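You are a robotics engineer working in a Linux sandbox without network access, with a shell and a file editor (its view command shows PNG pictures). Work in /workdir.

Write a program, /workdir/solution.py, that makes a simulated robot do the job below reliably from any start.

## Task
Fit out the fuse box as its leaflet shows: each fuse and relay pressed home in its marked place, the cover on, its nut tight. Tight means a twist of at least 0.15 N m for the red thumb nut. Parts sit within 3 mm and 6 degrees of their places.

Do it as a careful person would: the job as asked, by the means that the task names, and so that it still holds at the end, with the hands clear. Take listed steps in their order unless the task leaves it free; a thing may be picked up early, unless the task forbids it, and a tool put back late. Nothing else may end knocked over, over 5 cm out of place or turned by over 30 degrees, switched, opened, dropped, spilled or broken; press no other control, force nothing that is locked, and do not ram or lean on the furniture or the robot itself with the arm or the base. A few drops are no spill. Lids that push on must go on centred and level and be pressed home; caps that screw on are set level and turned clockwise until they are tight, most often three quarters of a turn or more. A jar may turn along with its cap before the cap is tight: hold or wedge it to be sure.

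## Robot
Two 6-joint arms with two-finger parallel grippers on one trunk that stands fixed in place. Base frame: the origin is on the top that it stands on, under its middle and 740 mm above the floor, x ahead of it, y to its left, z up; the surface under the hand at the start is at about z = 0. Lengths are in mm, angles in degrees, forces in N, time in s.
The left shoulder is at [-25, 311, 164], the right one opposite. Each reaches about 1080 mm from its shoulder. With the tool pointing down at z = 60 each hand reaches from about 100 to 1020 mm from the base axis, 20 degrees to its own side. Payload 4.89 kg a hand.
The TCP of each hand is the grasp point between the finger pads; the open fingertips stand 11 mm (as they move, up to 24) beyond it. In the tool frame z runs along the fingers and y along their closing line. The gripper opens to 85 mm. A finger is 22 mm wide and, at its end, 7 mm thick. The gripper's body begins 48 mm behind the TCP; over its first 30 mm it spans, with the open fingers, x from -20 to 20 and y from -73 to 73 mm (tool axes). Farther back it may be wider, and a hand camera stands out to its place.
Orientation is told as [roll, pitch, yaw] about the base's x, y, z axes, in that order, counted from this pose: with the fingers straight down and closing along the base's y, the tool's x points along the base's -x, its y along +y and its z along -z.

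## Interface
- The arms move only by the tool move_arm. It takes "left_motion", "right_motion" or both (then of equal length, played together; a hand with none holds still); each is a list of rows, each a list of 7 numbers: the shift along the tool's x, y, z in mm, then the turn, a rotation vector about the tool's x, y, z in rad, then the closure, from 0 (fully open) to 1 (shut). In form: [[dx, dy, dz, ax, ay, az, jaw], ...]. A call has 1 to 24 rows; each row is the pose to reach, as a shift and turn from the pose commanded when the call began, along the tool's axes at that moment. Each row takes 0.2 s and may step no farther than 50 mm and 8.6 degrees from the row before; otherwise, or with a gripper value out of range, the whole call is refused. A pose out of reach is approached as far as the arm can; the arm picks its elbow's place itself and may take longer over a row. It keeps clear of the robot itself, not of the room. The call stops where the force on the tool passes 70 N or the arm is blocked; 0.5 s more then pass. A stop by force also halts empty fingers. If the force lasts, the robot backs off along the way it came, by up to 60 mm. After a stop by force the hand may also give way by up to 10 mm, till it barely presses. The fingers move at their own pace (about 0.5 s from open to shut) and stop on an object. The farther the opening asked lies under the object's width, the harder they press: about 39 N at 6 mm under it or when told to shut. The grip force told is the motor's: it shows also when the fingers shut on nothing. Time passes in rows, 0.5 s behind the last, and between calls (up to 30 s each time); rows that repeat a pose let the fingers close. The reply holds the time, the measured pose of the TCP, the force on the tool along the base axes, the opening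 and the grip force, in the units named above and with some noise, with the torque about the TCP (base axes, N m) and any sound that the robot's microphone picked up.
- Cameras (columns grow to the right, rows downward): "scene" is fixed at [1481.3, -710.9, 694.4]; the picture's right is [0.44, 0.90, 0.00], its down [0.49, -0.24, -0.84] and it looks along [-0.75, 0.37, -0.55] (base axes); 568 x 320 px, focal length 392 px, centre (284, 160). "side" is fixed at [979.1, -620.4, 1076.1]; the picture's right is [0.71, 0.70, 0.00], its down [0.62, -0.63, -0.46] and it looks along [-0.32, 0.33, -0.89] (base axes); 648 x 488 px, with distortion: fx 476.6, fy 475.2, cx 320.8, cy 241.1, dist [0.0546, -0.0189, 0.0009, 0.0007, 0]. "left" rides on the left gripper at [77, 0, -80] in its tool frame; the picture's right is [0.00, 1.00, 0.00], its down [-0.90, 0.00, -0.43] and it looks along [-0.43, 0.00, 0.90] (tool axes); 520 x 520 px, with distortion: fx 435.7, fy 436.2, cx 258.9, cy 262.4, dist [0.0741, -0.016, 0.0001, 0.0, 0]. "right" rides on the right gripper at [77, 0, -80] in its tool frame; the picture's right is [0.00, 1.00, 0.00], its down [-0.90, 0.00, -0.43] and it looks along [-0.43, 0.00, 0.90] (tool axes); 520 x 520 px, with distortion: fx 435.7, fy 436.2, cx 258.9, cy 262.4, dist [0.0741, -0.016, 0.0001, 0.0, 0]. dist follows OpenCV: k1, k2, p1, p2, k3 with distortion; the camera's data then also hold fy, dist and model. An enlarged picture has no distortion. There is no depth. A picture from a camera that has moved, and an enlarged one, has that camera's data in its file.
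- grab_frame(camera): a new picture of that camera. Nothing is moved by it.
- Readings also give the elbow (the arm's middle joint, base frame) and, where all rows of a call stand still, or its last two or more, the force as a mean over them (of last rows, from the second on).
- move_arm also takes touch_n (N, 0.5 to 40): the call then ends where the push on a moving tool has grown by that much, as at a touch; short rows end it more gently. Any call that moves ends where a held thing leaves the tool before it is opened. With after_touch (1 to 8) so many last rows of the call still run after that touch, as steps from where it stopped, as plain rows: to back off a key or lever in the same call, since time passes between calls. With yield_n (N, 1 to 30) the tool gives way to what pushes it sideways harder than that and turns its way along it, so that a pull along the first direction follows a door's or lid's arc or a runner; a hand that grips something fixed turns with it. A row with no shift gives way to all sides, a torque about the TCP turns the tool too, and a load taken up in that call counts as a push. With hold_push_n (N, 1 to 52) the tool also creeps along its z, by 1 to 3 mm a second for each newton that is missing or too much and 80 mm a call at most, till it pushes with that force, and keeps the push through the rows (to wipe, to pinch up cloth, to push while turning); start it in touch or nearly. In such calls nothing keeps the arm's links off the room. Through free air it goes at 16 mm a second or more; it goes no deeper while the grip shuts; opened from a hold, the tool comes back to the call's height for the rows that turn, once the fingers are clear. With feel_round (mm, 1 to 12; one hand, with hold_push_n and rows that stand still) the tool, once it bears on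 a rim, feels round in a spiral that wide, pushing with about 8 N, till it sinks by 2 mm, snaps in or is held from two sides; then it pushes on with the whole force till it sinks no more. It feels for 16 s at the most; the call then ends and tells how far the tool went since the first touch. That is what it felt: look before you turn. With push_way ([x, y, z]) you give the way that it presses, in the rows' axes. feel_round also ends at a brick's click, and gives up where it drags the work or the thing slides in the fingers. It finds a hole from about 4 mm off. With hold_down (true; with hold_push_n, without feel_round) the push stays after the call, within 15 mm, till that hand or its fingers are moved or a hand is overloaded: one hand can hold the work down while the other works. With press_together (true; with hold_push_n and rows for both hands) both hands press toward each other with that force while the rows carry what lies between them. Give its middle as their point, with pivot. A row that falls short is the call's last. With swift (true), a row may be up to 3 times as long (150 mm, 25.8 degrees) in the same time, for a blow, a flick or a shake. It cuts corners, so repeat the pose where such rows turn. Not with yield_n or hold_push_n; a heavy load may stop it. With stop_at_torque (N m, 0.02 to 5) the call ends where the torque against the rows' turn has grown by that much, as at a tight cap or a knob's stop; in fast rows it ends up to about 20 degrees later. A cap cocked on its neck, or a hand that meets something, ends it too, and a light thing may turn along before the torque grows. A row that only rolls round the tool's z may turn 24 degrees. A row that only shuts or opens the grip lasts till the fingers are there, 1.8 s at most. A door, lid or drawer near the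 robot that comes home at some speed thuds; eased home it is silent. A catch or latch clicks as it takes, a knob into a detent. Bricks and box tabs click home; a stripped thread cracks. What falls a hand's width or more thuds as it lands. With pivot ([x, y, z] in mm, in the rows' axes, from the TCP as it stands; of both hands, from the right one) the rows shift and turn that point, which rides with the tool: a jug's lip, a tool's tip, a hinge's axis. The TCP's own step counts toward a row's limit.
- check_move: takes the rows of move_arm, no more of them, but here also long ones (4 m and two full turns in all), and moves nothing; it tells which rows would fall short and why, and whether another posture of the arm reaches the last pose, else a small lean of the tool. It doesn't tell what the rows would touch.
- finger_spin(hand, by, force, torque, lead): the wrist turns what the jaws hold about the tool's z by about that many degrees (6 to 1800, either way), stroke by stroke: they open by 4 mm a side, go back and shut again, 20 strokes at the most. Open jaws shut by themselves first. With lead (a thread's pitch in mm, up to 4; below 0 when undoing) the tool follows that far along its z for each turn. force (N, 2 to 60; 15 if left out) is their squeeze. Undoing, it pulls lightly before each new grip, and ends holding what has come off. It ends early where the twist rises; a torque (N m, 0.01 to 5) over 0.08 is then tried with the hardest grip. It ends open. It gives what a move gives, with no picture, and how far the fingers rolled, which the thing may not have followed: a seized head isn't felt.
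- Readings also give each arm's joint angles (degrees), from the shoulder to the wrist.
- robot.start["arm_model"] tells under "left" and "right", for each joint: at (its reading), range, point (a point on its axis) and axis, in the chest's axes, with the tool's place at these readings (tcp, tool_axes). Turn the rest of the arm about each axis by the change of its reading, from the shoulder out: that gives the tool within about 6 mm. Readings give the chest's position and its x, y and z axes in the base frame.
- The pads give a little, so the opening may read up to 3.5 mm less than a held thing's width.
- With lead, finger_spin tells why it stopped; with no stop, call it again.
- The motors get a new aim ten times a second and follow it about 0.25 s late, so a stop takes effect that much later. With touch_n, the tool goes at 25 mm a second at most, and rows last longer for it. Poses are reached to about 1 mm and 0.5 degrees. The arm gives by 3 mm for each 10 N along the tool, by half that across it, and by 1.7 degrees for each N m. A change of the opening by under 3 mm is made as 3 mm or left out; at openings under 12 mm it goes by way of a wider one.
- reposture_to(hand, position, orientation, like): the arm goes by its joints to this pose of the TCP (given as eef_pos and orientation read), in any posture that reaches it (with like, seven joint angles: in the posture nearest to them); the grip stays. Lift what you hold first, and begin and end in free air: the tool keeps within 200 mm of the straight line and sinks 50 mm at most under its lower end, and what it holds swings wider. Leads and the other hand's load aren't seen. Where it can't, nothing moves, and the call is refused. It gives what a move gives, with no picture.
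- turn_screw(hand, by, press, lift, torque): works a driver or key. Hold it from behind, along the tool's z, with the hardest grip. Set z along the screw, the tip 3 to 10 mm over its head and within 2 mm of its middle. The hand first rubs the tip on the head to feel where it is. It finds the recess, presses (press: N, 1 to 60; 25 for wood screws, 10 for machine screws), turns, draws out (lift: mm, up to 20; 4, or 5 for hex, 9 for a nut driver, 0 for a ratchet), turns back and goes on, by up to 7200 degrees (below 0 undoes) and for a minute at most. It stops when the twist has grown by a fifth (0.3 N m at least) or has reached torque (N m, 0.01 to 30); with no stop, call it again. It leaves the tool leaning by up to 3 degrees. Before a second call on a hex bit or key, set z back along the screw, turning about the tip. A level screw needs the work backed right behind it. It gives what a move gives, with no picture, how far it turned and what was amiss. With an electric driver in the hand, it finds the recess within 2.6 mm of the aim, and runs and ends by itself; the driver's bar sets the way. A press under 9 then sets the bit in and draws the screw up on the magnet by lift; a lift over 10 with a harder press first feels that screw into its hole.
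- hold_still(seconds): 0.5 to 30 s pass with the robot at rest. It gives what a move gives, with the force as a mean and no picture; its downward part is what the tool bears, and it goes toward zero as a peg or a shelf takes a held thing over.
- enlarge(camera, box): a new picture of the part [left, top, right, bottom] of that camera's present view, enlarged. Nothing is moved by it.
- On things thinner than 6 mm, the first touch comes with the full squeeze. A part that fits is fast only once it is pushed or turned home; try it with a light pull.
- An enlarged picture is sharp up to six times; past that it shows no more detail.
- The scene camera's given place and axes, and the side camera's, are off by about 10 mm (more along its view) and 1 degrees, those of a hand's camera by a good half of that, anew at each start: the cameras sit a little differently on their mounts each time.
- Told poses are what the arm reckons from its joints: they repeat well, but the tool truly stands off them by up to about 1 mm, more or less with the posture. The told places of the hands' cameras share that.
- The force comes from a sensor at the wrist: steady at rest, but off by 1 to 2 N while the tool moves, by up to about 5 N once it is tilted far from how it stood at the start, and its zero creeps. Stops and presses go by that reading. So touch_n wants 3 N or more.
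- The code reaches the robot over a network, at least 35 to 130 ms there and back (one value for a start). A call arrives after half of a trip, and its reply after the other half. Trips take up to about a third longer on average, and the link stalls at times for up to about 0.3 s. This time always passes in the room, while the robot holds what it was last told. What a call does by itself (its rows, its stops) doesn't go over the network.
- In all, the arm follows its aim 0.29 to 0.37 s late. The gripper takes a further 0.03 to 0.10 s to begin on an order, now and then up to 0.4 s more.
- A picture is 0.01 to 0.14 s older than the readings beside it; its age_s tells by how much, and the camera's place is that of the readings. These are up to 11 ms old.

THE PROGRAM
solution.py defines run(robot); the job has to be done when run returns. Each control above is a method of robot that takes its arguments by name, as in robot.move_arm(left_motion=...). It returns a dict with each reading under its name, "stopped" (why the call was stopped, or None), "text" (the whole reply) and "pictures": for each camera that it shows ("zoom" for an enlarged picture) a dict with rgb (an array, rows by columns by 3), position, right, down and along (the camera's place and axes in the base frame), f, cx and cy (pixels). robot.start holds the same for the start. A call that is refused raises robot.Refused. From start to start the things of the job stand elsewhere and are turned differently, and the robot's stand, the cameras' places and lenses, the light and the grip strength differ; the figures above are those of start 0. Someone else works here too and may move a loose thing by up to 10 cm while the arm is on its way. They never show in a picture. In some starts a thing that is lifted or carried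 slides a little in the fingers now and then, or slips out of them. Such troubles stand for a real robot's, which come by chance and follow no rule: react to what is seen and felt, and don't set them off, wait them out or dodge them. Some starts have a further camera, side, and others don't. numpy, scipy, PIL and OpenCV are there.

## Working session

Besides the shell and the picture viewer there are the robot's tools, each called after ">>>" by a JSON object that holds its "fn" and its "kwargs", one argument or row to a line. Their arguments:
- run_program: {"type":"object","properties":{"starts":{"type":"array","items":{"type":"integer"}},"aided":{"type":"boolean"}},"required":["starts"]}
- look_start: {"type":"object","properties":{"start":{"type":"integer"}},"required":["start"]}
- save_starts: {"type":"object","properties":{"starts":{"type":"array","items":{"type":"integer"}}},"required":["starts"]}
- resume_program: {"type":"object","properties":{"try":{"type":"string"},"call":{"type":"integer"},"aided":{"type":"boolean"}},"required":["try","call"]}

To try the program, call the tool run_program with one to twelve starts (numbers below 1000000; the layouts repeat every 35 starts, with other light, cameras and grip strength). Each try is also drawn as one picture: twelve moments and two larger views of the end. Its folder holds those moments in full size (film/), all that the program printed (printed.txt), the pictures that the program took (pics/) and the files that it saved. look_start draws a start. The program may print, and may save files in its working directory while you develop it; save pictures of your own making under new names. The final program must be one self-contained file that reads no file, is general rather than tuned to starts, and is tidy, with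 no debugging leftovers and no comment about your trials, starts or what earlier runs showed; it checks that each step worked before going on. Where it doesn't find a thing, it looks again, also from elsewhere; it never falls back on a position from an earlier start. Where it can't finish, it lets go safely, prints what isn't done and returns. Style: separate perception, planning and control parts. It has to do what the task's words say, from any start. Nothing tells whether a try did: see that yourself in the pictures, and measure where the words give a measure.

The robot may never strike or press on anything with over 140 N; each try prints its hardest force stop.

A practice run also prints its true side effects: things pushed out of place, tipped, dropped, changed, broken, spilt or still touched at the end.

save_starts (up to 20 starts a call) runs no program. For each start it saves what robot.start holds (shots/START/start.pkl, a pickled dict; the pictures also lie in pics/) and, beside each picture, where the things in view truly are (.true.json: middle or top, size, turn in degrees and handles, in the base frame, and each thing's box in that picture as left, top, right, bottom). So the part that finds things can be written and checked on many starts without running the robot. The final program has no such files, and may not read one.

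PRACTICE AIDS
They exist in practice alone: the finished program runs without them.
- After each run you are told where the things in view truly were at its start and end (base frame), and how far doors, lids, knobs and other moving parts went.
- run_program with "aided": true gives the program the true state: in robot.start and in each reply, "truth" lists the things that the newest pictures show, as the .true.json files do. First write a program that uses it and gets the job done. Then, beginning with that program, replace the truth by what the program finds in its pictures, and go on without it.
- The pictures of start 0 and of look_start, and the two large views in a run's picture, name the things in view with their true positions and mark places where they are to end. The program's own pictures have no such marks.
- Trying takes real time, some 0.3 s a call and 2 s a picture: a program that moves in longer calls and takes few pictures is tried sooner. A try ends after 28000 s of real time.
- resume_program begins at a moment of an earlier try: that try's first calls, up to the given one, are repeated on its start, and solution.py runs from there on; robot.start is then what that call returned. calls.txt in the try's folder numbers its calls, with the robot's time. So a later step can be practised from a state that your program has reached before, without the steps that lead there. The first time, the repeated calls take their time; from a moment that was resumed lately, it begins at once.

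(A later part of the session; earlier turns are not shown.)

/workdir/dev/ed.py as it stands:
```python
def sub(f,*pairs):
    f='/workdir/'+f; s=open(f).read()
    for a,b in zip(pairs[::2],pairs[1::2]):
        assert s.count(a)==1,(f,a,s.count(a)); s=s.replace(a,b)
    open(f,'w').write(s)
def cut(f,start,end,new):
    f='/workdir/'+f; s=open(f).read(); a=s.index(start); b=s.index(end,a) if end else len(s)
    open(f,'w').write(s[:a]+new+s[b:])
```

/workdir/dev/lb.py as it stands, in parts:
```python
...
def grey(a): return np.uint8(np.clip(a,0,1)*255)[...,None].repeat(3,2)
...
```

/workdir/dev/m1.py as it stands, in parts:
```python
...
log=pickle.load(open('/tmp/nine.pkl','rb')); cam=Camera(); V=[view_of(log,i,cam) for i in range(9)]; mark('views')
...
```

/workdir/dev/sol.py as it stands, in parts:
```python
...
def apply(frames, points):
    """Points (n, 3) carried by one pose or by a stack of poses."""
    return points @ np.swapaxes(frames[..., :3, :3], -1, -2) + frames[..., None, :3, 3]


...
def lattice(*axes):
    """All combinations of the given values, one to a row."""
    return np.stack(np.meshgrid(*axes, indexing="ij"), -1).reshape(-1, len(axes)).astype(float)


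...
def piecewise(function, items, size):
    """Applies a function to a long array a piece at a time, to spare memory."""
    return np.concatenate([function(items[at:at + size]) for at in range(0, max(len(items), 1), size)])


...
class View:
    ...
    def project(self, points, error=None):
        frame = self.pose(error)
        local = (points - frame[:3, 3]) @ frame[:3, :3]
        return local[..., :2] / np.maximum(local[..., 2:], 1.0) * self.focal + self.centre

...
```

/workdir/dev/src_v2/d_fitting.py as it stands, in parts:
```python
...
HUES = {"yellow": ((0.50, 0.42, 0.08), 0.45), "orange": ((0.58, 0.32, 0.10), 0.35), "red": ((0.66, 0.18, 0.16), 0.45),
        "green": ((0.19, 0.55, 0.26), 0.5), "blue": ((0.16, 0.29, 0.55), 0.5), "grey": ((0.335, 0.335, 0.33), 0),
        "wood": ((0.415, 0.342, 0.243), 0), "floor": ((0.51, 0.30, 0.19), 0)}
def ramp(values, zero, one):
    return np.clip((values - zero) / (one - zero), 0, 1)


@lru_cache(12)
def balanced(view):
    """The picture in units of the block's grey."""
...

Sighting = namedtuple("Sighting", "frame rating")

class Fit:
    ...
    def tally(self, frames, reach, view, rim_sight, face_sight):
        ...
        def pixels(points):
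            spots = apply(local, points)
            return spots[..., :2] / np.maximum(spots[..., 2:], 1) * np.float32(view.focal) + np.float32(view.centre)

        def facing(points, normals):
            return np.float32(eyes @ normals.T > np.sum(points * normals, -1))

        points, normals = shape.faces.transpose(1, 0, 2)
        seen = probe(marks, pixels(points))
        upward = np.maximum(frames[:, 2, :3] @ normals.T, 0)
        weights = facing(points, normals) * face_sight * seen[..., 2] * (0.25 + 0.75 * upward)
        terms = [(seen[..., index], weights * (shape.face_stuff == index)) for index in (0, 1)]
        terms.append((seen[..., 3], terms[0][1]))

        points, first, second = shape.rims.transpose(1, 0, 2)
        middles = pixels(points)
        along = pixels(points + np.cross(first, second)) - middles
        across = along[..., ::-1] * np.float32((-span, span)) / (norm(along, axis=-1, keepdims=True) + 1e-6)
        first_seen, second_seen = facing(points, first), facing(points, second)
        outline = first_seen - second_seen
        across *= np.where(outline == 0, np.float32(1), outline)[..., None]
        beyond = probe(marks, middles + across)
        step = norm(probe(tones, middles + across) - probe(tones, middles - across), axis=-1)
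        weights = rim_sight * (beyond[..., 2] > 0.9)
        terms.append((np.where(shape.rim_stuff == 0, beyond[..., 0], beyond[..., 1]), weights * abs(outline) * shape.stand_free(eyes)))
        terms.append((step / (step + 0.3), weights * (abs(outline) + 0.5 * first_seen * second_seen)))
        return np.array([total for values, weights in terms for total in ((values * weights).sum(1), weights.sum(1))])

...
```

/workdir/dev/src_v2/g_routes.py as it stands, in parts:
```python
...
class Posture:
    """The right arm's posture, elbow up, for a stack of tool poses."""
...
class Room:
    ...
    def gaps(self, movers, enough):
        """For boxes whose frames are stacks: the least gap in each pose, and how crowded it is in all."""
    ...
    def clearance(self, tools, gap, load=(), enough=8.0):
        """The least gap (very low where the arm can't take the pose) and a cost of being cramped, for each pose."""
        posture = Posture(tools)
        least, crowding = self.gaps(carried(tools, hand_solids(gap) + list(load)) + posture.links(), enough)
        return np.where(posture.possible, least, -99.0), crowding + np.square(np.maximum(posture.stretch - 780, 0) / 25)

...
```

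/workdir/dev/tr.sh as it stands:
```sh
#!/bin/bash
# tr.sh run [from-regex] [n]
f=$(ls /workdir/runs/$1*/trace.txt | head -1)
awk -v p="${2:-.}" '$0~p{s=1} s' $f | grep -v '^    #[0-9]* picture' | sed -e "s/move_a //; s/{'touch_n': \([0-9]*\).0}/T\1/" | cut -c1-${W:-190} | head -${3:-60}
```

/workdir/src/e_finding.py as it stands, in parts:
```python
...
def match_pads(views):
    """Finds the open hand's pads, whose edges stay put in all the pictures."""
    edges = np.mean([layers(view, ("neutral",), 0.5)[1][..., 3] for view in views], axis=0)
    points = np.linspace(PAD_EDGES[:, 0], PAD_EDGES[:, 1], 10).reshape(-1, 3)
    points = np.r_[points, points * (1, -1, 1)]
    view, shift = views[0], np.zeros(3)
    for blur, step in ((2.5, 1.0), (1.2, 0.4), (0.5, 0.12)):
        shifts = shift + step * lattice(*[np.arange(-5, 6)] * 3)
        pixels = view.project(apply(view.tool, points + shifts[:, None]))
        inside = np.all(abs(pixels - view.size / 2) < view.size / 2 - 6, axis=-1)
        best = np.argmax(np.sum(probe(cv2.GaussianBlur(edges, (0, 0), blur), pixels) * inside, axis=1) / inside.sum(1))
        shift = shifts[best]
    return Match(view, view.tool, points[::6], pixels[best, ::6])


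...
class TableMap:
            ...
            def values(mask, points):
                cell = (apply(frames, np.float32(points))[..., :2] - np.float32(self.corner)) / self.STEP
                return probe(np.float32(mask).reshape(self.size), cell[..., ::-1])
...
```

```bash
cd /workdir && cp -r src dev/src_v3 && python3 - <<'E'
exec(open('dev/ed.py').read())
cut('src/d_fitting.py','@lru_cache(12)\ndef balanced','Sighting = ','''@lru_cache(4)
def balanced(view):
    """The picture in units of the block's grey."""
    return cv2.GaussianBlur((view.rgb / view.camera.white).astype(np.float32), (0, 0), 0.7) + 0.04


def hue_shares(view):
    """For each hue, the share that it has in each pixel. Overexposed channels count as brighter than they read."""
    colours = balanced(view) * (1 + 0.1 * ramp(np.float32(view.rgb), 246, 255))
    tints, fits = colours / colours.sum(-1, keepdims=True) - 1 / 3, []
    for hue, gloss in HUES.values():
        full = np.float32(hue) - 1 / 3
        strength = np.clip(tints @ full / (full @ full), 1 - gloss, 1 + gloss / 4)
        fits.append(np.exp(-np.square(tints - strength[..., None] * full).sum(-1) / (2 * 0.032 ** 2)))
    total = sum(fits) + 1e-8
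    return {name: fit / total for name, fit in zip(HUES, fits)}


@lru_cache(12)
def likenesses(view):
    """How much each pixel looks like each stuff, from 0 to 255."""
    shares, (red, green, blue) = hue_shares(view), balanced(view).transpose(2, 0, 1)
    light = (red + green + blue) / 3
    warmth, redness = (red - blue) / (3 * light), (red - green) / np.maximum(green - blue, 0.01)
    plain = shares["grey"] + shares["wood"]
    alike = {name: shares[name] * ramp(light, 0.2, 0.45) for name, (_, gloss) in HUES.items() if gloss}
    alike["wood"] = (plain + shares["floor"]) * ramp(warmth, 0.06, 0.1) * ramp(redness, 1.3, 1.0) * ramp(light, 0.4, 0.6)
    alike["tinted"] = plain * ramp(warmth, 0.15, 0.09)
    alike["dark"] = plain * ramp(warmth, 0.19, 0.11) * ramp(light, 0.95, 0.7)
    alike["neutral"] = plain * ramp(warmth, 0.12, 0.05)
    alike["pale"] = alike["neutral"] * ramp(light, 0.75, 1.1)
    return {stuff: np.uint8(255 * image + 0.5) for stuff, image in alike.items()}


def likeness(view, stuff):
    return likenesses(view)[stuff] / np.float32(255)


@lru_cache(12)
def unhidden(view):
    """1 where the picture shows the room, 0 where it shows the fingers, their load or nothing."""
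    mask = view.filled.astype(np.uint8)
    for solid in view.hand:
        corners = apply(solid.frame, lattice(*[(-half - 1, half + 1) for half in solid.half]))
        cv2.fillConvexPoly(mask, cv2.convexHull(np.int32(np.clip(view.project(corners), -9999, 9999))), 0)
    return mask


@lru_cache(8)
def tones_of(view, gain, blur):
    """Brightness and two hues, which step at edges, and how rough they are at each pixel; all times 255."""
    red, green, blue = np.log(balanced(view)).transpose(2, 0, 1)
    tones = np.dstack([(red + green + blue) / 3, gain * (red - blue), gain * (green - (red + blue) / 2)])
    tones = cv2.GaussianBlur(np.float32(tones), (0, 0), blur)
    slope = 2 * blur * np.hypot(*norm(np.gradient(tones, axis=(0, 1)), axis=-1))
    return np.int16(255 * tones), np.uint8(255 * slope / (slope + 0.15) + 0.5)


@lru_cache(24)
def layers(view, stuffs, blur):
    """Two images to probe, times 255: the tones; and the stuffs' likeness, the visible area and the roughness."""
    tones, roughness = tones_of(view, 5.0 if "tinted" in stuffs else 1.5, blur)
    marks = np.dstack([likenesses(view)[stuffs[0]], likenesses(view)[stuffs[-1]], 255 * unhidden(view), roughness])
    return tones, cv2.GaussianBlur(marks, (0, 0), blur)


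def probe(image, pixels):
    return np.float32(cv2.remap(image, np.float32(pixels), None, cv2.INTER_LINEAR, borderValue=0))


''')
sub('src/d_fitting.py','seen = probe(marks, pixels(points))','seen = probe(marks, pixels(points)) / 255',
'beyond = probe(marks, middles + across)','beyond = probe(marks, middles + across) / 255',
'probe(tones, middles - across), axis=-1)','probe(tones, middles - across), axis=-1) / 255',
'''        return spots[..., :2] / np.maximum''','''        return spots[..., :2] / np.maximum''')
sub('src/e_finding.py','np.mean([layers(view, ("neutral",), 0.5)[1][..., 3] for view in views], axis=0)','np.float32(sum(layers(view, ("neutral",), 0.5)[1][..., 3] / 255 for view in views))')
sub('src/g_routes.py','''        posture = Posture(tools)
        least, crowding = self.gaps(''','''        if len(tools) > 5000:
            return piecewise(lambda piece: np.transpose(self.clearance(piece, gap, load, enough)), tools, 5000).T
        posture = Posture(tools)
        least, crowding = self.gaps(''')
E
python3 dev/m1.py
```

```text
import (91, 91) 0.4s
views (113, 113) 0.5s
block (211, 213) 2.1s
stand (211, 211) 3.0s
map (211, 211) 3.0s
easels (211, 211) 4.1s
parts (244, 269) 65.2s
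{'blue fuse': np.float64(1.64), 'red fuse': np.float64(1.55), 'thumb nut': np.float64(1.5), 'green fuse': np.float64(1.44), 'white fuse': np.float64(1.31), 'grey relay': np.float64(1.31), 'cover': np.float64(1.26), 'yellow fuse': np.float64(1.25), 'orange fuse': np.float64(1.18), 'black relay': np.float64(1.09)}
clutter (244, 272) 65.4s
grasp yellow fuse (249, 249) 65.5s
grasp black relay (245, 281) 66.3s
grasp cover (259, 272) 67.0s
grasp thumb nut (258, 270) 68.1s
slide (253, 275) 72.1s
refind (248, 270) 217.3s
```

>>> {"fn": "run_program", "kwargs": {
  "starts": [80,47,49,15,16,17,23,25,26,27],
  "aided": true
}}

```text
start 80: the program ran to its end; ended at 1033 s after 411 calls; force stops 0; side effects: none; picture: runs/027_start80/film.png
truly, at the start (base frame, mm): fuse block middle [843.0, -235.0, 47.0], turned 0.0 degrees; clear fuse cover middle [1058.0, -331.0, 34.0], turned 83.0 degrees; large yellow fuse middle [665.0, -165.0, 4.0], turned -161.0 degrees; large green fuse middle [946.0, -436.0, 4.0], turned -61.0 degrees; large orange fuse middle [927.0, -369.0, 4.0], turned 27.0 degrees; large red fuse middle [766.0, -454.0, 4.0], turned -165.0 degrees; large blue fuse middle [826.0, -444.0, 4.0], turned 74.0 degrees; large white fuse middle [525.0, -243.0, 4.0], turned -131.0 degrees; black relay middle [753.0, -398.0, 14.0], turned 157.0 degrees; grey relay middle [539.0, -341.0, 14.0], turned -60.0 degrees; red thumb nut middle [846.0, -372.0, 8.0], turned 162.0 degrees; model boat leaflet middle [519.0, 30.0, 133.0], turned -90.0 degrees; model water can middle [325.0, -403.0, 25.0], turned -90.0 degrees; cabin roof middle [372.0, 30.0, 21.0], turned -90.0 degrees; mushroom vent middle [325.0, -351.0, 20.0], turned -90.0 degrees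; bow board middle [255.0, -403.0, 32.0], turned -90.0 degrees
truly, at the end (base frame, mm): fuse block middle [842.0, -235.0, 47.0], turned 0.0 degrees; clear fuse cover middle [843.0, -235.0, 48.0], turned 0.0 degrees; large yellow fuse middle [774.0, -259.0, 39.0], turned 0.0 degrees; large green fuse middle [801.0, -259.0, 39.0], turned 0.0 degrees; large orange fuse middle [828.0, -258.0, 39.0], turned 0.0 degrees; large red fuse middle [855.0, -258.0, 39.0], turned 0.0 degrees; large blue fuse middle [882.0, -258.0, 39.0], turned 0.0 degrees; large white fuse middle [909.0, -258.0, 39.0], turned 0.0 degrees; black relay middle [802.0, -213.0, 42.0], turned 0.0 degrees; grey relay middle [882.0, -212.0, 42.0], turned 0.0 degrees; red thumb nut middle [842.0, -235.0, 88.0], turned 134.0 degrees; fuse stand middle [648.0, -314.0, 9.0], turned 0.0 degrees; model boat leaflet middle [519.0, 30.0, 133.0], turned -90.0 degrees; red cabin middle [340.0, 330.0, 21.0], turned -90.0 degrees; model water can middle [325.0, -403.0, 25.0], turned -90.0 degrees

start 47: the program ran to its end; ended at 1121 s after 481 calls; force stops 0; side effects: none; picture: runs/027_start47/film.png
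truly, at the start (base frame, mm): fuse block middle [815.0, -421.0, 47.0], turned 163.0 degrees; clear fuse cover middle [1038.0, -333.0, 34.0], turned 89.0 degrees; large yellow fuse middle [858.0, -259.0, 4.0], turned 161.0 degrees; large green fuse middle [526.0, -257.0, 4.0], turned -92.0 degrees; large orange fuse middle [621.0, -205.0, 4.0], turned 2.0 degrees; large red fuse middle [785.0, -268.0, 4.0], turned -57.0 degrees; large blue fuse middle [502.0, -488.0, 4.0], turned 3.0 degrees; large white fuse middle [774.0, -231.0, 4.0], turned -54.0 degrees; black relay middle [656.0, -220.0, 14.0], turned 112.0 degrees; grey relay middle [473.0, -371.0, 14.0], turned -6.0 degrees; red thumb nut middle [988.0, -456.0, 8.0], turned 175.0 degrees; model boat leaflet middle [469.0, -20.0, 133.0], turned -90.0 degrees; cabin roof middle [322.0, -20.0, 21.0], turned -90.0 degrees; model water can middle [275.0, -453.0, 25.0], turned -90.0 degrees; fuse stand middle [598.0, -365.0, 9.0], turned 0.0 degrees; roof rest middle [322.0, -20.0, 6.0], turned -90.0 degrees
truly, at the end (base frame, mm): fuse block middle [807.0, -420.0, 47.0], turned 163.0 degrees; clear fuse cover middle [808.0, -421.0, 48.0], turned 163.0 degrees; large yellow fuse middle [879.0, -418.0, 39.0], turned -17.0 degrees; large green fuse middle [853.0, -410.0, 39.0], turned -17.0 degrees; large orange fuse middle [827.0, -402.0, 39.0], turned -17.0 degrees; large red fuse middle [802.0, -393.0, 39.0], turned 163.0 degrees; large blue fuse middle [776.0, -386.0, 39.0], turned -17.0 degrees; large white fuse middle [750.0, -377.0, 39.0], turned -17.0 degrees; black relay middle [839.0, -453.0, 42.0], turned 163.0 degrees; grey relay middle [763.0, -430.0, 42.0], turned -17.0 degrees; red thumb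 nut middle [807.0, -420.0, 88.0], turned 150.0 degrees; fuse stand middle [598.0, -364.0, 9.0], turned 0.0 degrees; red cabin middle [290.0, 280.0, 21.0], turned -90.0 degrees; fuse box leaflet middle [820.0, -81.0, 133.0], turned 0.0 degrees; model boat leaflet middle [469.0, -20.0, 133.0], turned -90.0 degrees
slide | thu:didn't go over the

start 49: the program ran to its end; ended at 1010 s after 430 calls; force stops 0; side effects: none; picture: runs/027_start49/film.png
truly, at the start (base frame, mm): fuse block middle [867.0, -221.0, 47.0], turned 1.0 degrees; clear fuse cover middle [1085.0, -287.0, 34.0], turned 96.0 degrees; large yellow fuse middle [705.0, -172.0, 4.0], turned -134.0 degrees; large green fuse middle [490.0, -309.0, 4.0], turned 111.0 degrees; large orange fuse middle [526.0, -444.0, 4.0], turned -41.0 degrees; large red fuse middle [937.0, -421.0, 4.0], turned -79.0 degrees; large blue fuse middle [515.0, -250.0, 4.0], turned -120.0 degrees; large white fuse middle [879.0, -372.0, 4.0], turned 76.0 degrees; black relay middle [782.0, -385.0, 14.0], turned -141.0 degrees; grey relay middle [744.0, -448.0, 14.0], turned -32.0 degrees; red thumb nut middle [1102.0, -431.0, 8.0], turned 142.0 degrees; model boat leaflet middle [519.0, 30.0, 133.0], turned -90.0 degrees; cabin roof middle [372.0, 30.0, 21.0], turned -90.0 degrees; roof rest middle [372.0, 30.0, 6.0], turned -90.0 degrees; model water can middle [325.0, -403.0, 25.0], turned -90.0 degrees; fuse box leaflet middle [872.0, -29.0, 133.0], turned 0.0 degrees
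truly, at the end (base frame, mm): fuse block middle [870.0, -264.0, 47.0], turned 2.0 degrees; clear fuse cover middle [870.0, -265.0, 48.0], turned -178.0 degrees; large yellow fuse middle [803.0, -290.0, 39.0], turned 2.0 degrees; large green fuse middle [830.0, -290.0, 39.0], turned 2.0 degrees; large orange fuse middle [857.0, -289.0, 39.0], turned 2.0 degrees; large red fuse middle [884.0, -288.0, 39.0], turned 2.0 degrees; large blue fuse middle [911.0, -287.0, 39.0], turned 2.0 degrees; large white fuse middle [938.0, -287.0, 39.0], turned 2.0 degrees; black relay middle [829.0, -244.0, 42.0], turned 2.0 degrees; grey relay middle [909.0, -242.0, 42.0], turned 2.0 degrees; red thumb nut middle [870.0, -264.0, 88.0], turned 126.0 degrees; fuse stand middle [648.0, -315.0, 9.0], turned 0.0 degrees; model boat leaflet middle [519.0, 30.0, 133.0], turned -90.0 degrees; model water can middle [325.0, -403.0, 25.0], turned -90.0 degrees
truly, parts that move: kitchen scale tare button slides from 0 (shut) to 2 (open) mm: -0 at the start, -0 to -0 on the way, -0 at the end
check-block

start 15: the program ran to its end; ended at 1000 s after 433 calls; force stops 0; side effects: none; picture: runs/027_start15/film.png
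truly, at the start (base frame, mm): fuse block middle [857.0, -232.0, 47.0], turned -7.0 degrees; clear fuse cover middle [1063.0, -255.0, 34.0], turned 86.0 degrees; large yellow fuse middle [595.0, -477.0, 4.0], turned -103.0 degrees; large green fuse middle [731.0, -374.0, 4.0], turned -170.0 degrees; large orange fuse middle [490.0, -282.0, 4.0], turned 126.0 degrees; large red fuse middle [566.0, -322.0, 4.0], turned 47.0 degrees; large blue fuse middle [848.0, -406.0, 4.0], turned -8.0 degrees; large white fuse middle [969.0, -363.0, 4.0], turned 58.0 degrees; black relay middle [491.0, -381.0, 14.0], turned 91.0 degrees; grey relay middle [678.0, -469.0, 14.0], turned -30.0 degrees; red thumb nut middle [786.0, -363.0, 8.0], turned 114.0 degrees; model boat leaflet middle [519.0, 30.0, 133.0], turned -90.0 degrees; cabin roof middle [372.0, 30.0, 21.0], turned -90.0 degrees; roof rest middle [372.0, 30.0, 6.0], turned -90.0 degrees; model hull middle [255.0, 30.0, 26.0], turned -90.0 degrees; mushroom vent middle [325.0, -247.0, 20.0], turned -90.0 degrees
truly, at the end (base frame, mm): fuse block middle [855.0, -233.0, 47.0], turned -7.0 degrees; clear fuse cover middle [855.0, -233.0, 48.0], turned -7.0 degrees; large yellow fuse middle [786.0, -249.0, 39.0], turned -7.0 degrees; large green fuse middle [812.0, -252.0, 39.0], turned -7.0 degrees; large orange fuse middle [839.0, -255.0, 39.0], turned 173.0 degrees; large red fuse middle [866.0, -258.0, 39.0], turned 173.0 degrees; large blue fuse middle [893.0, -262.0, 39.0], turned -7.0 degrees; large white fuse middle [920.0, -265.0, 39.0], turned -7.0 degrees; black relay middle [818.0, -206.0, 42.0], turned -7.0 degrees; grey relay middle [898.0, -215.0, 42.0], turned -7.0 degrees; red thumb nut middle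 [855.0, -233.0, 88.0], turned 90.0 degrees; fuse stand middle [648.0, -315.0, 9.0], turned 0.0 degrees; model boat leaflet middle [519.0, 30.0, 133.0], turned -90.0 degrees; red cabin middle [340.0, 330.0, 21.0], turned -90.0 degrees; model water can middle [325.0, -403.0, 25.0], turned -90.0 degrees
truly, parts that move: kitchen scale tare button slides from 0 (shut) to 2 (open) mm: -0 at the start, -0 to -0 on the way, -0 at the end
review-cover | cov:didn't go down ove

start 16: the program ran to its end; ended at 1038 s after 464 calls; force stops 0; side effects: none; picture: runs/027_start16/film.png
truly, at the start (base frame, mm): fuse block middle [808.0, -283.0, 47.0], turned 1.0 degrees; clear fuse cover middle [1010.0, -391.0, 34.0], turned 84.0 degrees; large yellow fuse middle [811.0, -408.0, 4.0], turned 107.0 degrees; large green fuse middle [742.0, -385.0, 4.0], turned 47.0 degrees; large orange fuse middle [440.0, -321.0, 4.0], turned 22.0 degrees; large red fuse middle [472.0, -400.0, 4.0], turned -138.0 degrees; large blue fuse middle [895.0, -439.0, 4.0], turned -82.0 degrees; large white fuse middle [881.0, -485.0, 4.0], turned 140.0 degrees; black relay middle [468.0, -479.0, 14.0], turned 135.0 degrees; grey relay middle [699.0, -446.0, 14.0], turned -26.0 degrees; red thumb nut middle [729.0, -504.0, 8.0], turned -15.0 degrees; model boat leaflet middle [469.0, -20.0, 133.0], turned -90.0 degrees; model water can middle [275.0, -453.0, 25.0], turned -90.0 degrees; mushroom vent middle [275.0, -401.0, 20.0], turned -90.0 degrees; bow board middle [205.0, -453.0, 32.0], turned -90.0 degrees; model chimney middle [275.0, -349.0, 30.0], turned -90.0 degrees
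truly, at the end (base frame, mm): fuse block middle [807.0, -282.0, 47.0], turned 1.0 degrees; clear fuse cover middle [806.0, -283.0, 48.0], turned -179.0 degrees; large yellow fuse middle [740.0, -308.0, 39.0], turned 1.0 degrees; large green fuse middle [767.0, -307.0, 39.0], turned 1.0 degrees; large orange fuse middle [794.0, -306.0, 39.0], turned -179.0 degrees; large red fuse middle [821.0, -306.0, 39.0], turned 1.0 degrees; large blue fuse middle [848.0, -306.0, 39.0], turned 1.0 degrees; large white fuse middle [875.0, -305.0, 39.0], turned 1.0 degrees; black relay middle [766.0, -261.0, 42.0], turned 1.0 degrees; grey relay middle [846.0, -259.0, 42.0], turned -179.0 degrees; red thumb nut middle [807.0, -282.0, 88.0], turned -13.0 degrees; fuse stand middle [598.0, -363.0, 9.0], turned 0.0 degrees; red cabin middle [290.0, 280.0, 21.0], turned -90.0 degrees; model boat leaflet middle [469.0, -20.0, 133.0], turned -90.0 degrees
blu:isn't where was | bla:slipped out of the | nosnap

start 17: the program ran to its end; ended at 1097 s after 453 calls; force stops 0; side effects: none; picture: runs/027_start17/film.png
truly, at the start (base frame, mm): fuse block middle [868.0, -232.0, 47.0], turned 0.0 degrees; clear fuse cover middle [1096.0, -259.0, 34.0], turned 90.0 degrees; large yellow fuse middle [790.0, -460.0, 4.0], turned -152.0 degrees; large green fuse middle [514.0, -268.0, 4.0], turned -1.0 degrees; large orange fuse middle [707.0, -179.0, 4.0], turned -45.0 degrees; large red fuse middle [728.0, -374.0, 4.0], turned -13.0 degrees; large blue fuse middle [920.0, -438.0, 4.0], turned -111.0 degrees; large white fuse middle [669.0, -464.0, 4.0], turned 74.0 degrees; black relay middle [825.0, -371.0, 14.0], turned -136.0 degrees; grey relay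 middle [776.0, -384.0, 14.0], turned -180.0 degrees; red thumb nut middle [1008.0, -383.0, 8.0], turned 138.0 degrees; model boat leaflet middle [519.0, 30.0, 133.0], turned -90.0 degrees; model water can middle [325.0, -403.0, 25.0], turned -90.0 degrees; bow board middle [255.0, -403.0, 32.0], turned -90.0 degrees; model chimney middle [325.0, -299.0, 30.0], turned -90.0 degrees; model headlamp middle [255.0, -351.0, 25.0], turned -90.0 degrees
truly, at the end (base frame, mm): fuse block middle [867.0, -232.0, 47.0], turned 0.0 degrees; clear fuse cover middle [868.0, -232.0, 48.0], turned 180.0 degrees; large yellow fuse middle [799.0, -256.0, 39.0], turned 0.0 degrees; large green fuse middle [826.0, -256.0, 39.0], turned 0.0 degrees; large orange fuse middle [853.0, -256.0, 39.0], turned 0.0 degrees; large red fuse middle [880.0, -256.0, 39.0], turned 0.0 degrees; large blue fuse middle [907.0, -256.0, 39.0], turned 0.0 degrees; large white fuse middle [934.0, -256.0, 39.0], turned 0.0 degrees; black relay middle [827.0, -210.0, 42.0], turned 0.0 degrees; grey relay middle [907.0, -211.0, 42.0], turned 0.0 degrees; red thumb nut middle [867.0, -232.0, 88.0], turned 105.0 degrees; fuse stand middle [648.0, -315.0, 9.0], turned 0.0 degrees; model boat leaflet middle [519.0, 30.0, 133.0], turned -90.0 degrees; model water can middle [325.0, -403.0, 25.0], turned -90.0 degrees
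slide | ora:the fingers met so | slide | blu:slipped out of the | blu:the arm was stoppe

start 23: the program ran to its end; ended at 1141 s after 488 calls; force stops 0; side effects: none; picture: runs/027_start23/film.png
truly, at the start (base frame, mm): fuse block middle [878.0, -234.0, 47.0], turned -1.0 degrees; clear fuse cover middle [1088.0, -275.0, 34.0], turned -98.0 degrees; large yellow fuse middle [875.0, -375.0, 4.0], turned 173.0 degrees; large green fuse middle [489.0, -361.0, 4.0], turned -166.0 degrees; large orange fuse middle [779.0, -359.0, 4.0], turned 169.0 degrees; large red fuse middle [691.0, -169.0, 4.0], turned -83.0 degrees; large blue fuse middle [722.0, -436.0, 4.0], turned 57.0 degrees; large white fuse middle [755.0, -457.0, 4.0], turned -17.0 degrees; black relay middle [534.0, -258.0, 14.0], turned 176.0 degrees; grey relay middle [548.0, -451.0, 14.0], turned 55.0 degrees; red thumb nut middle [808.0, -424.0, 8.0], turned 106.0 degrees; model boat leaflet middle [519.0, 30.0, 133.0], turned -90.0 degrees; cabin roof middle [372.0, 30.0, 21.0], turned -90.0 degrees; fuse stand middle [648.0, -315.0, 9.0], turned 0.0 degrees; roof rest middle [372.0, 30.0, 6.0], turned -90.0 degrees; model water can middle [325.0, -403.0, 25.0], turned -90.0 degrees
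truly, at the end (base frame, mm): fuse block middle [877.0, -234.0, 47.0], turned -1.0 degrees; clear fuse cover middle [876.0, -235.0, 48.0], turned 179.0 degrees; large yellow fuse middle [809.0, -257.0, 39.0], turned -1.0 degrees; large green fuse middle [836.0, -257.0, 39.0], turned -1.0 degrees; large orange fuse middle [863.0, -258.0, 39.0], turned -1.0 degrees; large red fuse middle [890.0, -258.0, 39.0], turned -1.0 degrees; large blue fuse middle [917.0, -259.0, 39.0], turned -1.0 degrees; large white fuse middle [944.0, -259.0, 39.0], turned -1.0 degrees; black relay middle [837.0, -211.0, 42.0], turned 179.0 degrees; grey relay middle [917.0, -212.0, 42.0], turned -1.0 degrees; red thumb nut middle [877.0, -234.0, 88.0], turned 92.0 degrees; fuse stand middle [648.0, -314.0, 9.0], turned 0.0 degrees; model boat leaflet middle [519.0, 30.0, 133.0], turned -90.0 degrees; model water can middle [325.0, -403.0, 25.0], turned -90.0 degrees
yel:the fingers didn't | slide | whi:slipped out of the

start 25: the program ran to its end; ended at 990 s after 414 calls; force stops 0; side effects: none; picture: runs/027_start25/film.png
truly, at the start (base frame, mm): fuse block middle [869.0, -219.0, 47.0], turned -1.0 degrees; clear fuse cover middle [1070.0, -313.0, 34.0], turned 91.0 degrees; large yellow fuse middle [901.0, -449.0, 4.0], turned 80.0 degrees; large green fuse middle [983.0, -380.0, 4.0], turned -121.0 degrees; large orange fuse middle [679.0, -155.0, 4.0], turned 175.0 degrees; large red fuse middle [731.0, -351.0, 4.0], turned -110.0 degrees; large blue fuse middle [801.0, -444.0, 4.0], turned 12.0 degrees; large white fuse middle [920.0, -339.0, 4.0], turned -93.0 degrees; black relay middle [914.0, -398.0, 14.0], turned 9.0 degrees; grey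 relay middle [848.0, -424.0, 14.0], turned 92.0 degrees; red thumb nut middle [975.0, -446.0, 8.0], turned 95.0 degrees; model boat leaflet middle [519.0, 30.0, 133.0], turned -90.0 degrees; cabin roof middle [372.0, 30.0, 21.0], turned -90.0 degrees; roof rest middle [372.0, 30.0, 6.0], turned -90.0 degrees; model water can middle [325.0, -403.0, 25.0], turned -90.0 degrees; model hull middle [255.0, 30.0, 26.0], turned -90.0 degrees
truly, at the end (base frame, mm): fuse block middle [868.0, -219.0, 47.0], turned -1.0 degrees; clear fuse cover middle [867.0, -219.0, 48.0], turned 179.0 degrees; large yellow fuse middle [800.0, -242.0, 39.0], turned -1.0 degrees; large green fuse middle [827.0, -242.0, 39.0], turned -1.0 degrees; large orange fuse middle [854.0, -243.0, 39.0], turned -1.0 degrees; large red fuse middle [881.0, -243.0, 39.0], turned -1.0 degrees; large blue fuse middle [908.0, -243.0, 39.0], turned -1.0 degrees; large white fuse middle [935.0, -244.0, 39.0], turned -1.0 degrees; black relay middle [828.0, -196.0, 42.0], turned -1.0 degrees; grey relay middle [908.0, -197.0, 42.0], turned -1.0 degrees; red thumb nut middle [868.0, -219.0, 88.0], turned 74.0 degrees; fuse stand middle [648.0, -314.0, 9.0], turned 0.0 degrees; model boat leaflet middle [519.0, 30.0, 133.0], turned -90.0 degrees; red cabin middle [340.0, 330.0, 21.0], turned -90.0 degrees; model water can middle [325.0, -403.0, 25.0], turned -90.0 degrees
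truly, parts that move: kitchen scale tare button slides from 0 (shut) to 2 (open) mm: -0 at the start, -0 to -0 on the way, -0 at the end
gre:isn't where was

start 26: the program ran to its end; ended at 1863 s after 850 calls; force stops 0; side effects: none; picture: runs/027_start26/film.png
truly, at the start (base frame, mm): fuse block middle [792.0, -397.0, 47.0], turned 92.0 degrees; clear fuse cover middle [1020.0, -305.0, 34.0], turned 91.0 degrees; large yellow fuse middle [676.0, -516.0, 4.0], turned 148.0 degrees; large green fuse middle [920.0, -466.0, 4.0], turned -49.0 degrees; large orange fuse middle [752.0, -219.0, 4.0], turned 67.0 degrees; large red fuse middle [909.0, -252.0, 4.0], turned -6.0 degrees; large blue fuse middle [676.0, -329.0, 4.0], turned 172.0 degrees; large white fuse middle [845.0, -230.0, 4.0], turned 159.0 degrees; black relay middle [403.0, -360.0, 14.0], turned 135.0 degrees; grey relay middle [486.0, -480.0, 14.0], turned 61.0 degrees; red thumb nut middle [1062.0, -464.0, 8.0], turned -34.0 degrees; model boat leaflet middle [469.0, -20.0, 133.0], turned -90.0 degrees; cabin roof middle [322.0, -20.0, 21.0], turned -90.0 degrees; roof rest middle [322.0, -20.0, 6.0], turned -90.0 degrees; model hull middle [205.0, -20.0, 26.0], turned -90.0 degrees; fuse stand middle [598.0, -365.0, 9.0], turned 0.0 degrees
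truly, at the end (base frame, mm): fuse block middle [792.0, -397.0, 47.0], turned 92.0 degrees; clear fuse cover middle [1020.0, -305.0, 34.0], turned 91.0 degrees; large yellow fuse middle [818.0, -464.0, 39.0], turned -88.0 degrees; large green fuse middle [817.0, -437.0, 39.0], turned -88.0 degrees; large orange fuse middle [817.0, -410.0, 39.0], turned -88.0 degrees; large red fuse middle [816.0, -383.0, 39.0], turned -88.0 degrees; large blue fuse middle [815.0, -356.0, 39.0], turned -88.0 degrees; large white fuse middle [814.0, -329.0, 39.0], turned -88.0 degrees; black relay middle [403.0, -360.0, 14.0], turned 135.0 degrees; grey relay middle [769.0, -358.0, 42.0], turned -88.0 degrees; red thumb nut middle [1062.0, -464.0, 8.0], turned -34.0 degrees; fuse stand middle [598.0, -365.0, 9.0], turned 0.0 degrees; red cabin middle [290.0, 280.0, 21.0], turned -90.0 degrees; fuse box leaflet middle [820.0, -81.0, 133.0], turned 0.0 degrees; model boat leaflet middle [469.0, -20.0, 133.0], turned -90.0 degrees
truly, parts that move: kitchen scale tare button slides from 0 (shut) to 2 (open) mm: -0 at the start, -0 to -0 on the way, -0 at the end
Not done: the black relay (there is nothing under it).
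Not done: the cover (its turn never came).
Not done: the thumb nut (its turn never came).
bla:isn't where was | slide | bla:there is nothing u

start 27: the program ran to its end; ended at 10636 s after 6757 calls; force stops 0; side effects: none; picture: runs/027_start27/film.png
truly, at the start (base frame, mm): fuse block middle [860.0, -235.0, 47.0], turned 0.0 degrees; clear fuse cover middle [1081.0, -258.0, 34.0], turned 95.0 degrees; large yellow fuse middle [715.0, -465.0, 4.0], turned -98.0 degrees; large green fuse middle [638.0, -482.0, 4.0], turned -169.0 degrees; large orange fuse middle [674.0, -215.0, 23.0], turned -90.0 degrees; large red fuse middle [721.0, -196.0, 9.0], turned 173.0 degrees; large blue fuse middle [781.0, -406.0, 4.0], turned 150.0 degrees; large white fuse middle [540.0, -395.0, 4.0], turned -131.0 degrees; black relay middle [512.0, -246.0, 14.0], turned 138.0 degrees; grey relay middle [892.0, -407.0, 14.0], turned -113.0 degrees; red thumb nut middle [1051.0, -441.0, 8.0], turned -29.0 degrees; model boat leaflet middle [519.0, 30.0, 133.0], turned -90.0 degrees; cabin roof middle [372.0, 30.0, 21.0], turned -90.0 degrees; roof rest middle [372.0, 30.0, 6.0], turned -90.0 degrees; model water can middle [325.0, -403.0, 25.0], turned -90.0 degrees; mushroom vent middle [325.0, -351.0, 20.0], turned -90.0 degrees
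truly, at the end (base frame, mm): fuse block middle [860.0, -235.0, 47.0], turned 0.0 degrees; clear fuse cover middle [1081.0, -258.0, 34.0], turned 95.0 degrees; large yellow fuse middle [668.0, -378.0, 23.0], turned -89.0 degrees; large green fuse middle [668.0, -258.0, 23.0], turned -89.0 degrees; large orange fuse middle [668.0, -338.0, 23.0], turned 88.0 degrees; large red fuse middle [667.0, -218.0, 23.0], turned -90.0 degrees; large blue fuse middle [668.0, -316.0, 22.0], turned -90.0 degrees; large white fuse middle [670.0, -419.0, 23.0], turned -89.0 degrees; black relay middle [615.0, -227.0, 37.0], turned -89.0 degrees; grey relay middle [614.0, -320.0, 37.0], turned -89.0 degrees; red thumb nut middle [1051.0, -441.0, 8.0], turned -29.0 degrees; fuse stand middle [642.0, -318.0, 9.0], turned 0.0 degrees; model boat leaflet middle [519.0, 30.0, 133.0], turned -90.0 degrees; red cabin middle [340.0, 330.0, 21.0], turned -90.0 degrees; model water can middle [325.0, -403.0, 25.0], turned -90.0 degrees
Not done: the yellow fuse (its blades didn't find the stand's slot).
Not done: the green fuse (it is nowhere to be seen).
Not done: the orange fuse (it is nowhere to be seen).
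Not done: the red fuse (it is nowhere to be seen).
Not done: the blue fuse (there is no room to grip it).
Not done: the white fuse (the stand is nowhere to be seen).
Not done: the black relay (there is no room to grip it).
Not done: the grey relay (there is no room to grip it).
Not done: the cover (its turn never came).
Not done: the thumb nut (its turn never came).
check-stand | check-stand | ora:its blades didn't  | slide | red:the hand can't get | slide | slide | slide | slide | slide | slide | check-stand | red:its blades didn't  | check-stand | check-stand | check-stand | yel:isn't where was | check-stand | check-stand | yel:the stand is nowhe | yel:its bl
```

```bash
cd /workdir; awk '{print $4}' /tmp/mem.log | sort -n | tail -1; for s in 80 47 49 15 16 17 23 25 26 27; do echo $s $(stat -c %y runs/027_start$s/trace.txt | cut -c12-19) $(tail -3 runs/027_start$s/trace.txt | grep -E "^calls|VmHWM" | tr '\n' ' ') $(grep -c "" runs/027_start$s/trace.txt); done; W=230 dev/tr.sh 027_start27 . 110
```

```text
2815
80 12:49:18 calls 411 pictures 51 cpu 127 ['VmHWM:\t 328844 kB'] 274
47 12:53:19 calls 481 pictures 63 cpu 164 ['VmHWM:\t 315460 kB'] 327
49 12:48:39 calls 430 pictures 56 cpu 132 ['VmHWM:\t 329080 kB'] 277
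15 12:47:58 calls 433 pictures 64 cpu 153 ['VmHWM:\t 324444 kB'] 292
16 12:50:56 calls 464 pictures 64 cpu 135 ['VmHWM:\t 325616 kB'] 300
17 12:49:13 calls 453 pictures 70 cpu 140 ['VmHWM:\t 319812 kB'] 318
23 12:50:39 calls 488 pictures 75 cpu 152 ['VmHWM:\t 318416 kB'] 324
25 12:47:56 calls 414 pictures 55 cpu 137 ['VmHWM:\t 321504 kB'] 274
26 13:10:01 calls 850 pictures 314 cpu 673 ['VmHWM:\t 339248 kB'] 540
27 17:51:31 calls 6757 pictures 1649 cpu 1306 ['VmHWM:\t 345240 kB'] 3953
    #1 {} [453.7, -420.4, 320.9] [0.0, 0.0, 0.0] F [0.3, 0.3, 0.5] gap 85.3 
  found blue fuse 1.56 [ 785.7 -407.7    4.7] err [-0.5  1.2  0.5] yaw 0.8 tilt 88.5/88
  found green fuse 1.53 [ 643.3 -479.8    4.7] err [-0.6  1.1  0.5] yaw -0.9 tilt 88.5/88
  found red fuse 1.44 [ 720.4 -200.5    8.2] err [-0.2  1.4 -0.4] yaw -87.1 tilt 94.4/90
  found white fuse 1.43 [ 543.3 -389.3    4.7] err [-0.7  1.3  0.5] yaw -0.8 tilt 88.5/88
  found thumb nut 1.39 [1049.4 -439.5    9.5] err [-1.6  1.5 -0.5] yaw 30.8 tilt 0.0/0
  found yellow fuse 1.28 [ 715.1 -457.9    4.7] err [-0.8  1.2  0.5] yaw -0.6 tilt 88.5/88
  found black relay 1.21 [ 516.  -248.5   14. ] err [-0.1  1.2  0. ] yaw 0.3 tilt 90.0/90
  found grey relay 1.13 [ 894.  -401.4   14. ] err [-0.2  0.6  0. ] yaw -0.8 tilt 90.0/90
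  found orange fuse 0.94 [ 673.6 -213.    29. ] err [-0.4  2.   0. ] yaw 0.5 tilt 0.0/0
  find e0 50s missing ['cover']
  follow_up e1 9
  find e2 1s missing ['cover']
  find e3 5s missing ['cover']
  find e4 2s missing ['cover']
  follow_up e5 18
  find e6 6s missing ['cover']
  find e7 0s missing ['cover']
  follow_up e8 27
  find e9 7s missing ['cover']
survey 130s cam [-2.3  8.3 -8.1  0.1  0.9  0.4] block [ 859.7 -234.1] -0.06 ([860.0, -235.0], 0.0) stand [ 647.  -313.7] 0.02 ([648.0, -315.0], 0.0) scenery [(array([520.,  37.]), -90, array([210.,  96.])), (array([ 946., -246.]),
== yellow fuse
 grasp e11 ('lean 28', array([22.4,  0. , 19.4]), 29.0) 0.5s
  refit e12 1.22 moved 1.8/1.0 err [-2.2  0.3  0.5] yaw 0.4 tilt 88.5/88
 goal e13 (2, array([-14. ,   0. ,  22.4])) 0.6s
  slots due 0 seen (3, 1.3)
  check e14 True stand [ 647.  -313.7] 0.02 ([648.0, -315.0], 0.0)
    #131 T4 [614.7, -314.2, 44.7] [0.1, -28.6, 0.0] F [1.1, -0.5, 1.0] gap 28.8 the force
  touch at +0.0 [ 0.2 -0.4]
 grasp e15 ('lean 28', array([22.4, -0. , 20.9]), 29.0) 0.5s
  refit e16 1.36 moved 0.6/0.0 err [ 0.6 -0.1  0.5] yaw -0.0 tilt 88.5/88
 goal e17 (1, array([ 26.5, -20. ,  18. ])) 0.2s
  slots due 4 seen None
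  check e18 False stand [ 647.  -313.7] 0.02 ([648.0, -315.0], 0.0)
  locate e19 0s 2 stand [ 646.4 -314.7] 0.08 ([648.0, -315.0], 0.0)
 goal e20 (1, array([ 26.5, -20. ,  18. ])) 0.2s
  slots due 4 seen (3, 2.3)
  check e21 True stand [ 646.4 -314.7] 0.08 ([648.0, -315.0], 0.0)
    #155 T4 [673.0, -357.4, 39.2] [-0.2, 59.9, -90.0] F [1.7, -1.8, 3.0] gap 28.8 the force
  touch at +0.3 [ 0.  -0.1]
 grasp e22 ('lean 15', array([-1.6,  0. , 33.8]), 29.0) 4.0s
  refit e23 1.06 moved 1.4/0.1 err [-1.5 -0.7 -0. ] yaw -0.0 tilt 0.0/0
 goal e24 (1, array([26.5, 20. , 18. ])) 0.3s
  slots due 5 seen (4, 1.0)
  check e25 True stand [ 646.4 -314.7] 0.08 ([647.0, -315.0], 0.0)
    #173 T4 [673.1, -293.1, 52.5] [0.0, 15.1, -90.1] F [0.5, -0.8, 2.1] gap 29.2 the force
  touch at +0.1 [ 0.2 -0.2]
 grasp e26 ('lean 15', array([-1.6,  0. , 33.8]), 29.0) 2.8s
  refit e27 1.08 moved 0.8/0.7 err [-1.9 -0.8 -0. ] yaw 0.8 tilt 0.0/0
 goal e28 (1, array([ 26.5, -60. ,  18. ])) 0.3s
  slots due 4 seen (4, 1.1)
  check e29 True stand [ 646.4 -314.7] 0.08 ([647.0, -315.0], 0.0)
    #189 T4 [673.0, -372.2, 51.8] [-0.1, 14.8, -90.0] F [0.4, -1.2, 1.7] gap 28.8 the force
  touch at +0.3 [0.  0.2]
 grasp e30 ('lean 38', array([ 6.3,  0. , 33.7]), 29.0) 4.6s
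  refit e31 0.97 moved 1.6/1.7 err [-1.4  0.1 -0. ] yaw -1.6 tilt 0.0/0
 goal e32 (1, array([26.5, 60. , 18. ])) 0.3s
  slots due 2 seen None
  check e33 True stand [ 646.4 -314.7] 0.08 ([647.0, -315.0], 0.0)
    #205 T4 [673.1, -260.4, 52.1] [0.4, 37.7, -89.5] F [0.7, -2.0, 2.5] gap 28.8 the force
  touch at -0.0 [0.3 0.2]
 grasp e34 ('lean 38', array([ 6.3,  0. , 33.7]), 29.0) 1.4s
  refit e35 0.92 moved 1.6/0.5 err [-1.4 -0.6 -0. ] yaw -0.4 tilt 0.0/0
 goal e36 (1, array([  26.5, -100. ,   18. ])) 0.3s
  slots due 4 seen (4, 0.9)
  check e37 True stand [ 646.4 -314.7] 0.08 ([647.0, -315.0], 0.0)
    #223 T4 [673.2, -421.2, 52.0] [-0.1, 37.6, -89.9] F [1.1, -2.1, 2.7] gap 29.2 the force
  touch at -0.1 [ 0.1 -0.4]
 grasp e38 ('lean 15', array([-1.6, -0. , 33.8]), 29.0) 5.9s
  refit e39 1.06 moved 1.6/0.6 err [-1.5 -0.7 -0. ] yaw 0.6 tilt 0.0/0
 goal e40 (1, array([ 26.5, -20. ,  18. ])) 0.3s
  slots due 5 seen (5, 1.1)
  check e41 True stand [ 646.4 -314.7] 0.08 ([647.0, -315.0], 0.0)
    #241 T4 [673.1, -333.1, 52.2] [0.0, 14.6, -89.9] F [0.2, -0.3, 1.6] gap 29.2 the force
  touch at +0.2 [0.2 0.2]
 grasp e42 ('lean 15', array([-1.6,  0. , 33.8]), 29.0) 4.3s
  refit e43 1.08 moved 1.6/0.0 err [-1.6 -0.9 -0. ] yaw 0.1 tilt 0.0/0
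 goal e44 (1, array([26.5, 20. , 18. ])) 0.3s
  slots due 5 seen (4, 1.8)
  check e45 True stand [ 646.4 -314.7] 0.08 ([647.0, -315.0], 0.0)
    #258 T4 [672.6, -293.5, 52.2] [0.0, 15.2, -90.0] F [0.7, -0.9, 1.9] gap 28.8 the force
  touch at +0.2 [-0.3 -0.1]
 grasp e46 ('lean 15', array([-1.6,  0. , 33.8]), 29.0) 2.9s
  refit e47 1.06 moved 1.5/0.6 err [-1.6 -0.3 -0. ] yaw 0.6 tilt 0.0/0
 goal e48 (1, array([ 26.5, -60. ,  18. ])) 0.3s
  slots due 4 seen (4, 1.9)
  check e49 True stand [ 646.4 -314.7] 0.08 ([647.0, -315.0], 0.0)
    #274 T4 [672.9, -373.3, 51.8] [-0.2, 14.9, -90.0] F [1.0, -0.3, 1.6] gap 28.8 the force
  touch at +0.2 [-0.1 -0.1]
 grasp e50 ('lean 38', array([ 6.3,  0. , 33.7]), 29.0) 5.1s
  refit e51 0.91 moved 1.2/0.1 err [-1.2 -0.5 -0. ] yaw 0.2 tilt 0.0/0
 goal e52 (1, array([26.5, 60. , 18. ])) 0.3s
  slots due 2 seen None
  check e53 True stand [ 646.4 -314.7] 0.08 ([647.0, -315.0], 0.0)
    #291 T4 [673.2, -262.0, 51.4] [0.1, 37.5, -89.7] F [1.0, -1.4, 2.3] gap 28.8 the force
  touch at -0.2 [ 0.4 -0.6]
 grasp e54 ('lean 38', array([ 6.3,  0. , 33.7]), 29.0) 1.6s
  refit e55 0.89 moved 0.8/0.4 err [-1.8 -0.2 -0. ] yaw -0.3 tilt 0.0/0
 goal e56 (1, array([  26.5, -100. ,   18. ])) 0.3s
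  slots due 4 seen (4, 1.3)
  check e57 True stand [ 646.4 -314.7] 0.08 ([647.0, -315.0], 0.0)
    #310 T4 [673.0, -421.4, 52.0] [0.0, 37.5, -90.2] F [1.0, -1.3, 2.4] gap 28.8 the force
  touch at -0.3 [-0.1 -0.3]
 grasp e58 ('lean 15', array([-1.6, -0. , 33.8]), 29.0) 5.9s
  refit e59 1.06 moved 1.7/0.2 err [-1.3 -0.7 -0. ] yaw -0.1 tilt 0.0/0
 goal e60 (1, array([ 26.5, -20. ,  18. ])) 0.3s
  slots due 5 seen (5, 1.6)
  check e61 True stand [ 646.4 -314.7] 0.08 ([647.0, -315.0], 0.0)
    #327 T4 [672.9, -333.2, 52.2] [-0.2, 15.1, -89.9] F [0.7, -1.1, 1.6] gap 28.8 the force
  touch at +0.2 [-0.  -0.2]
```

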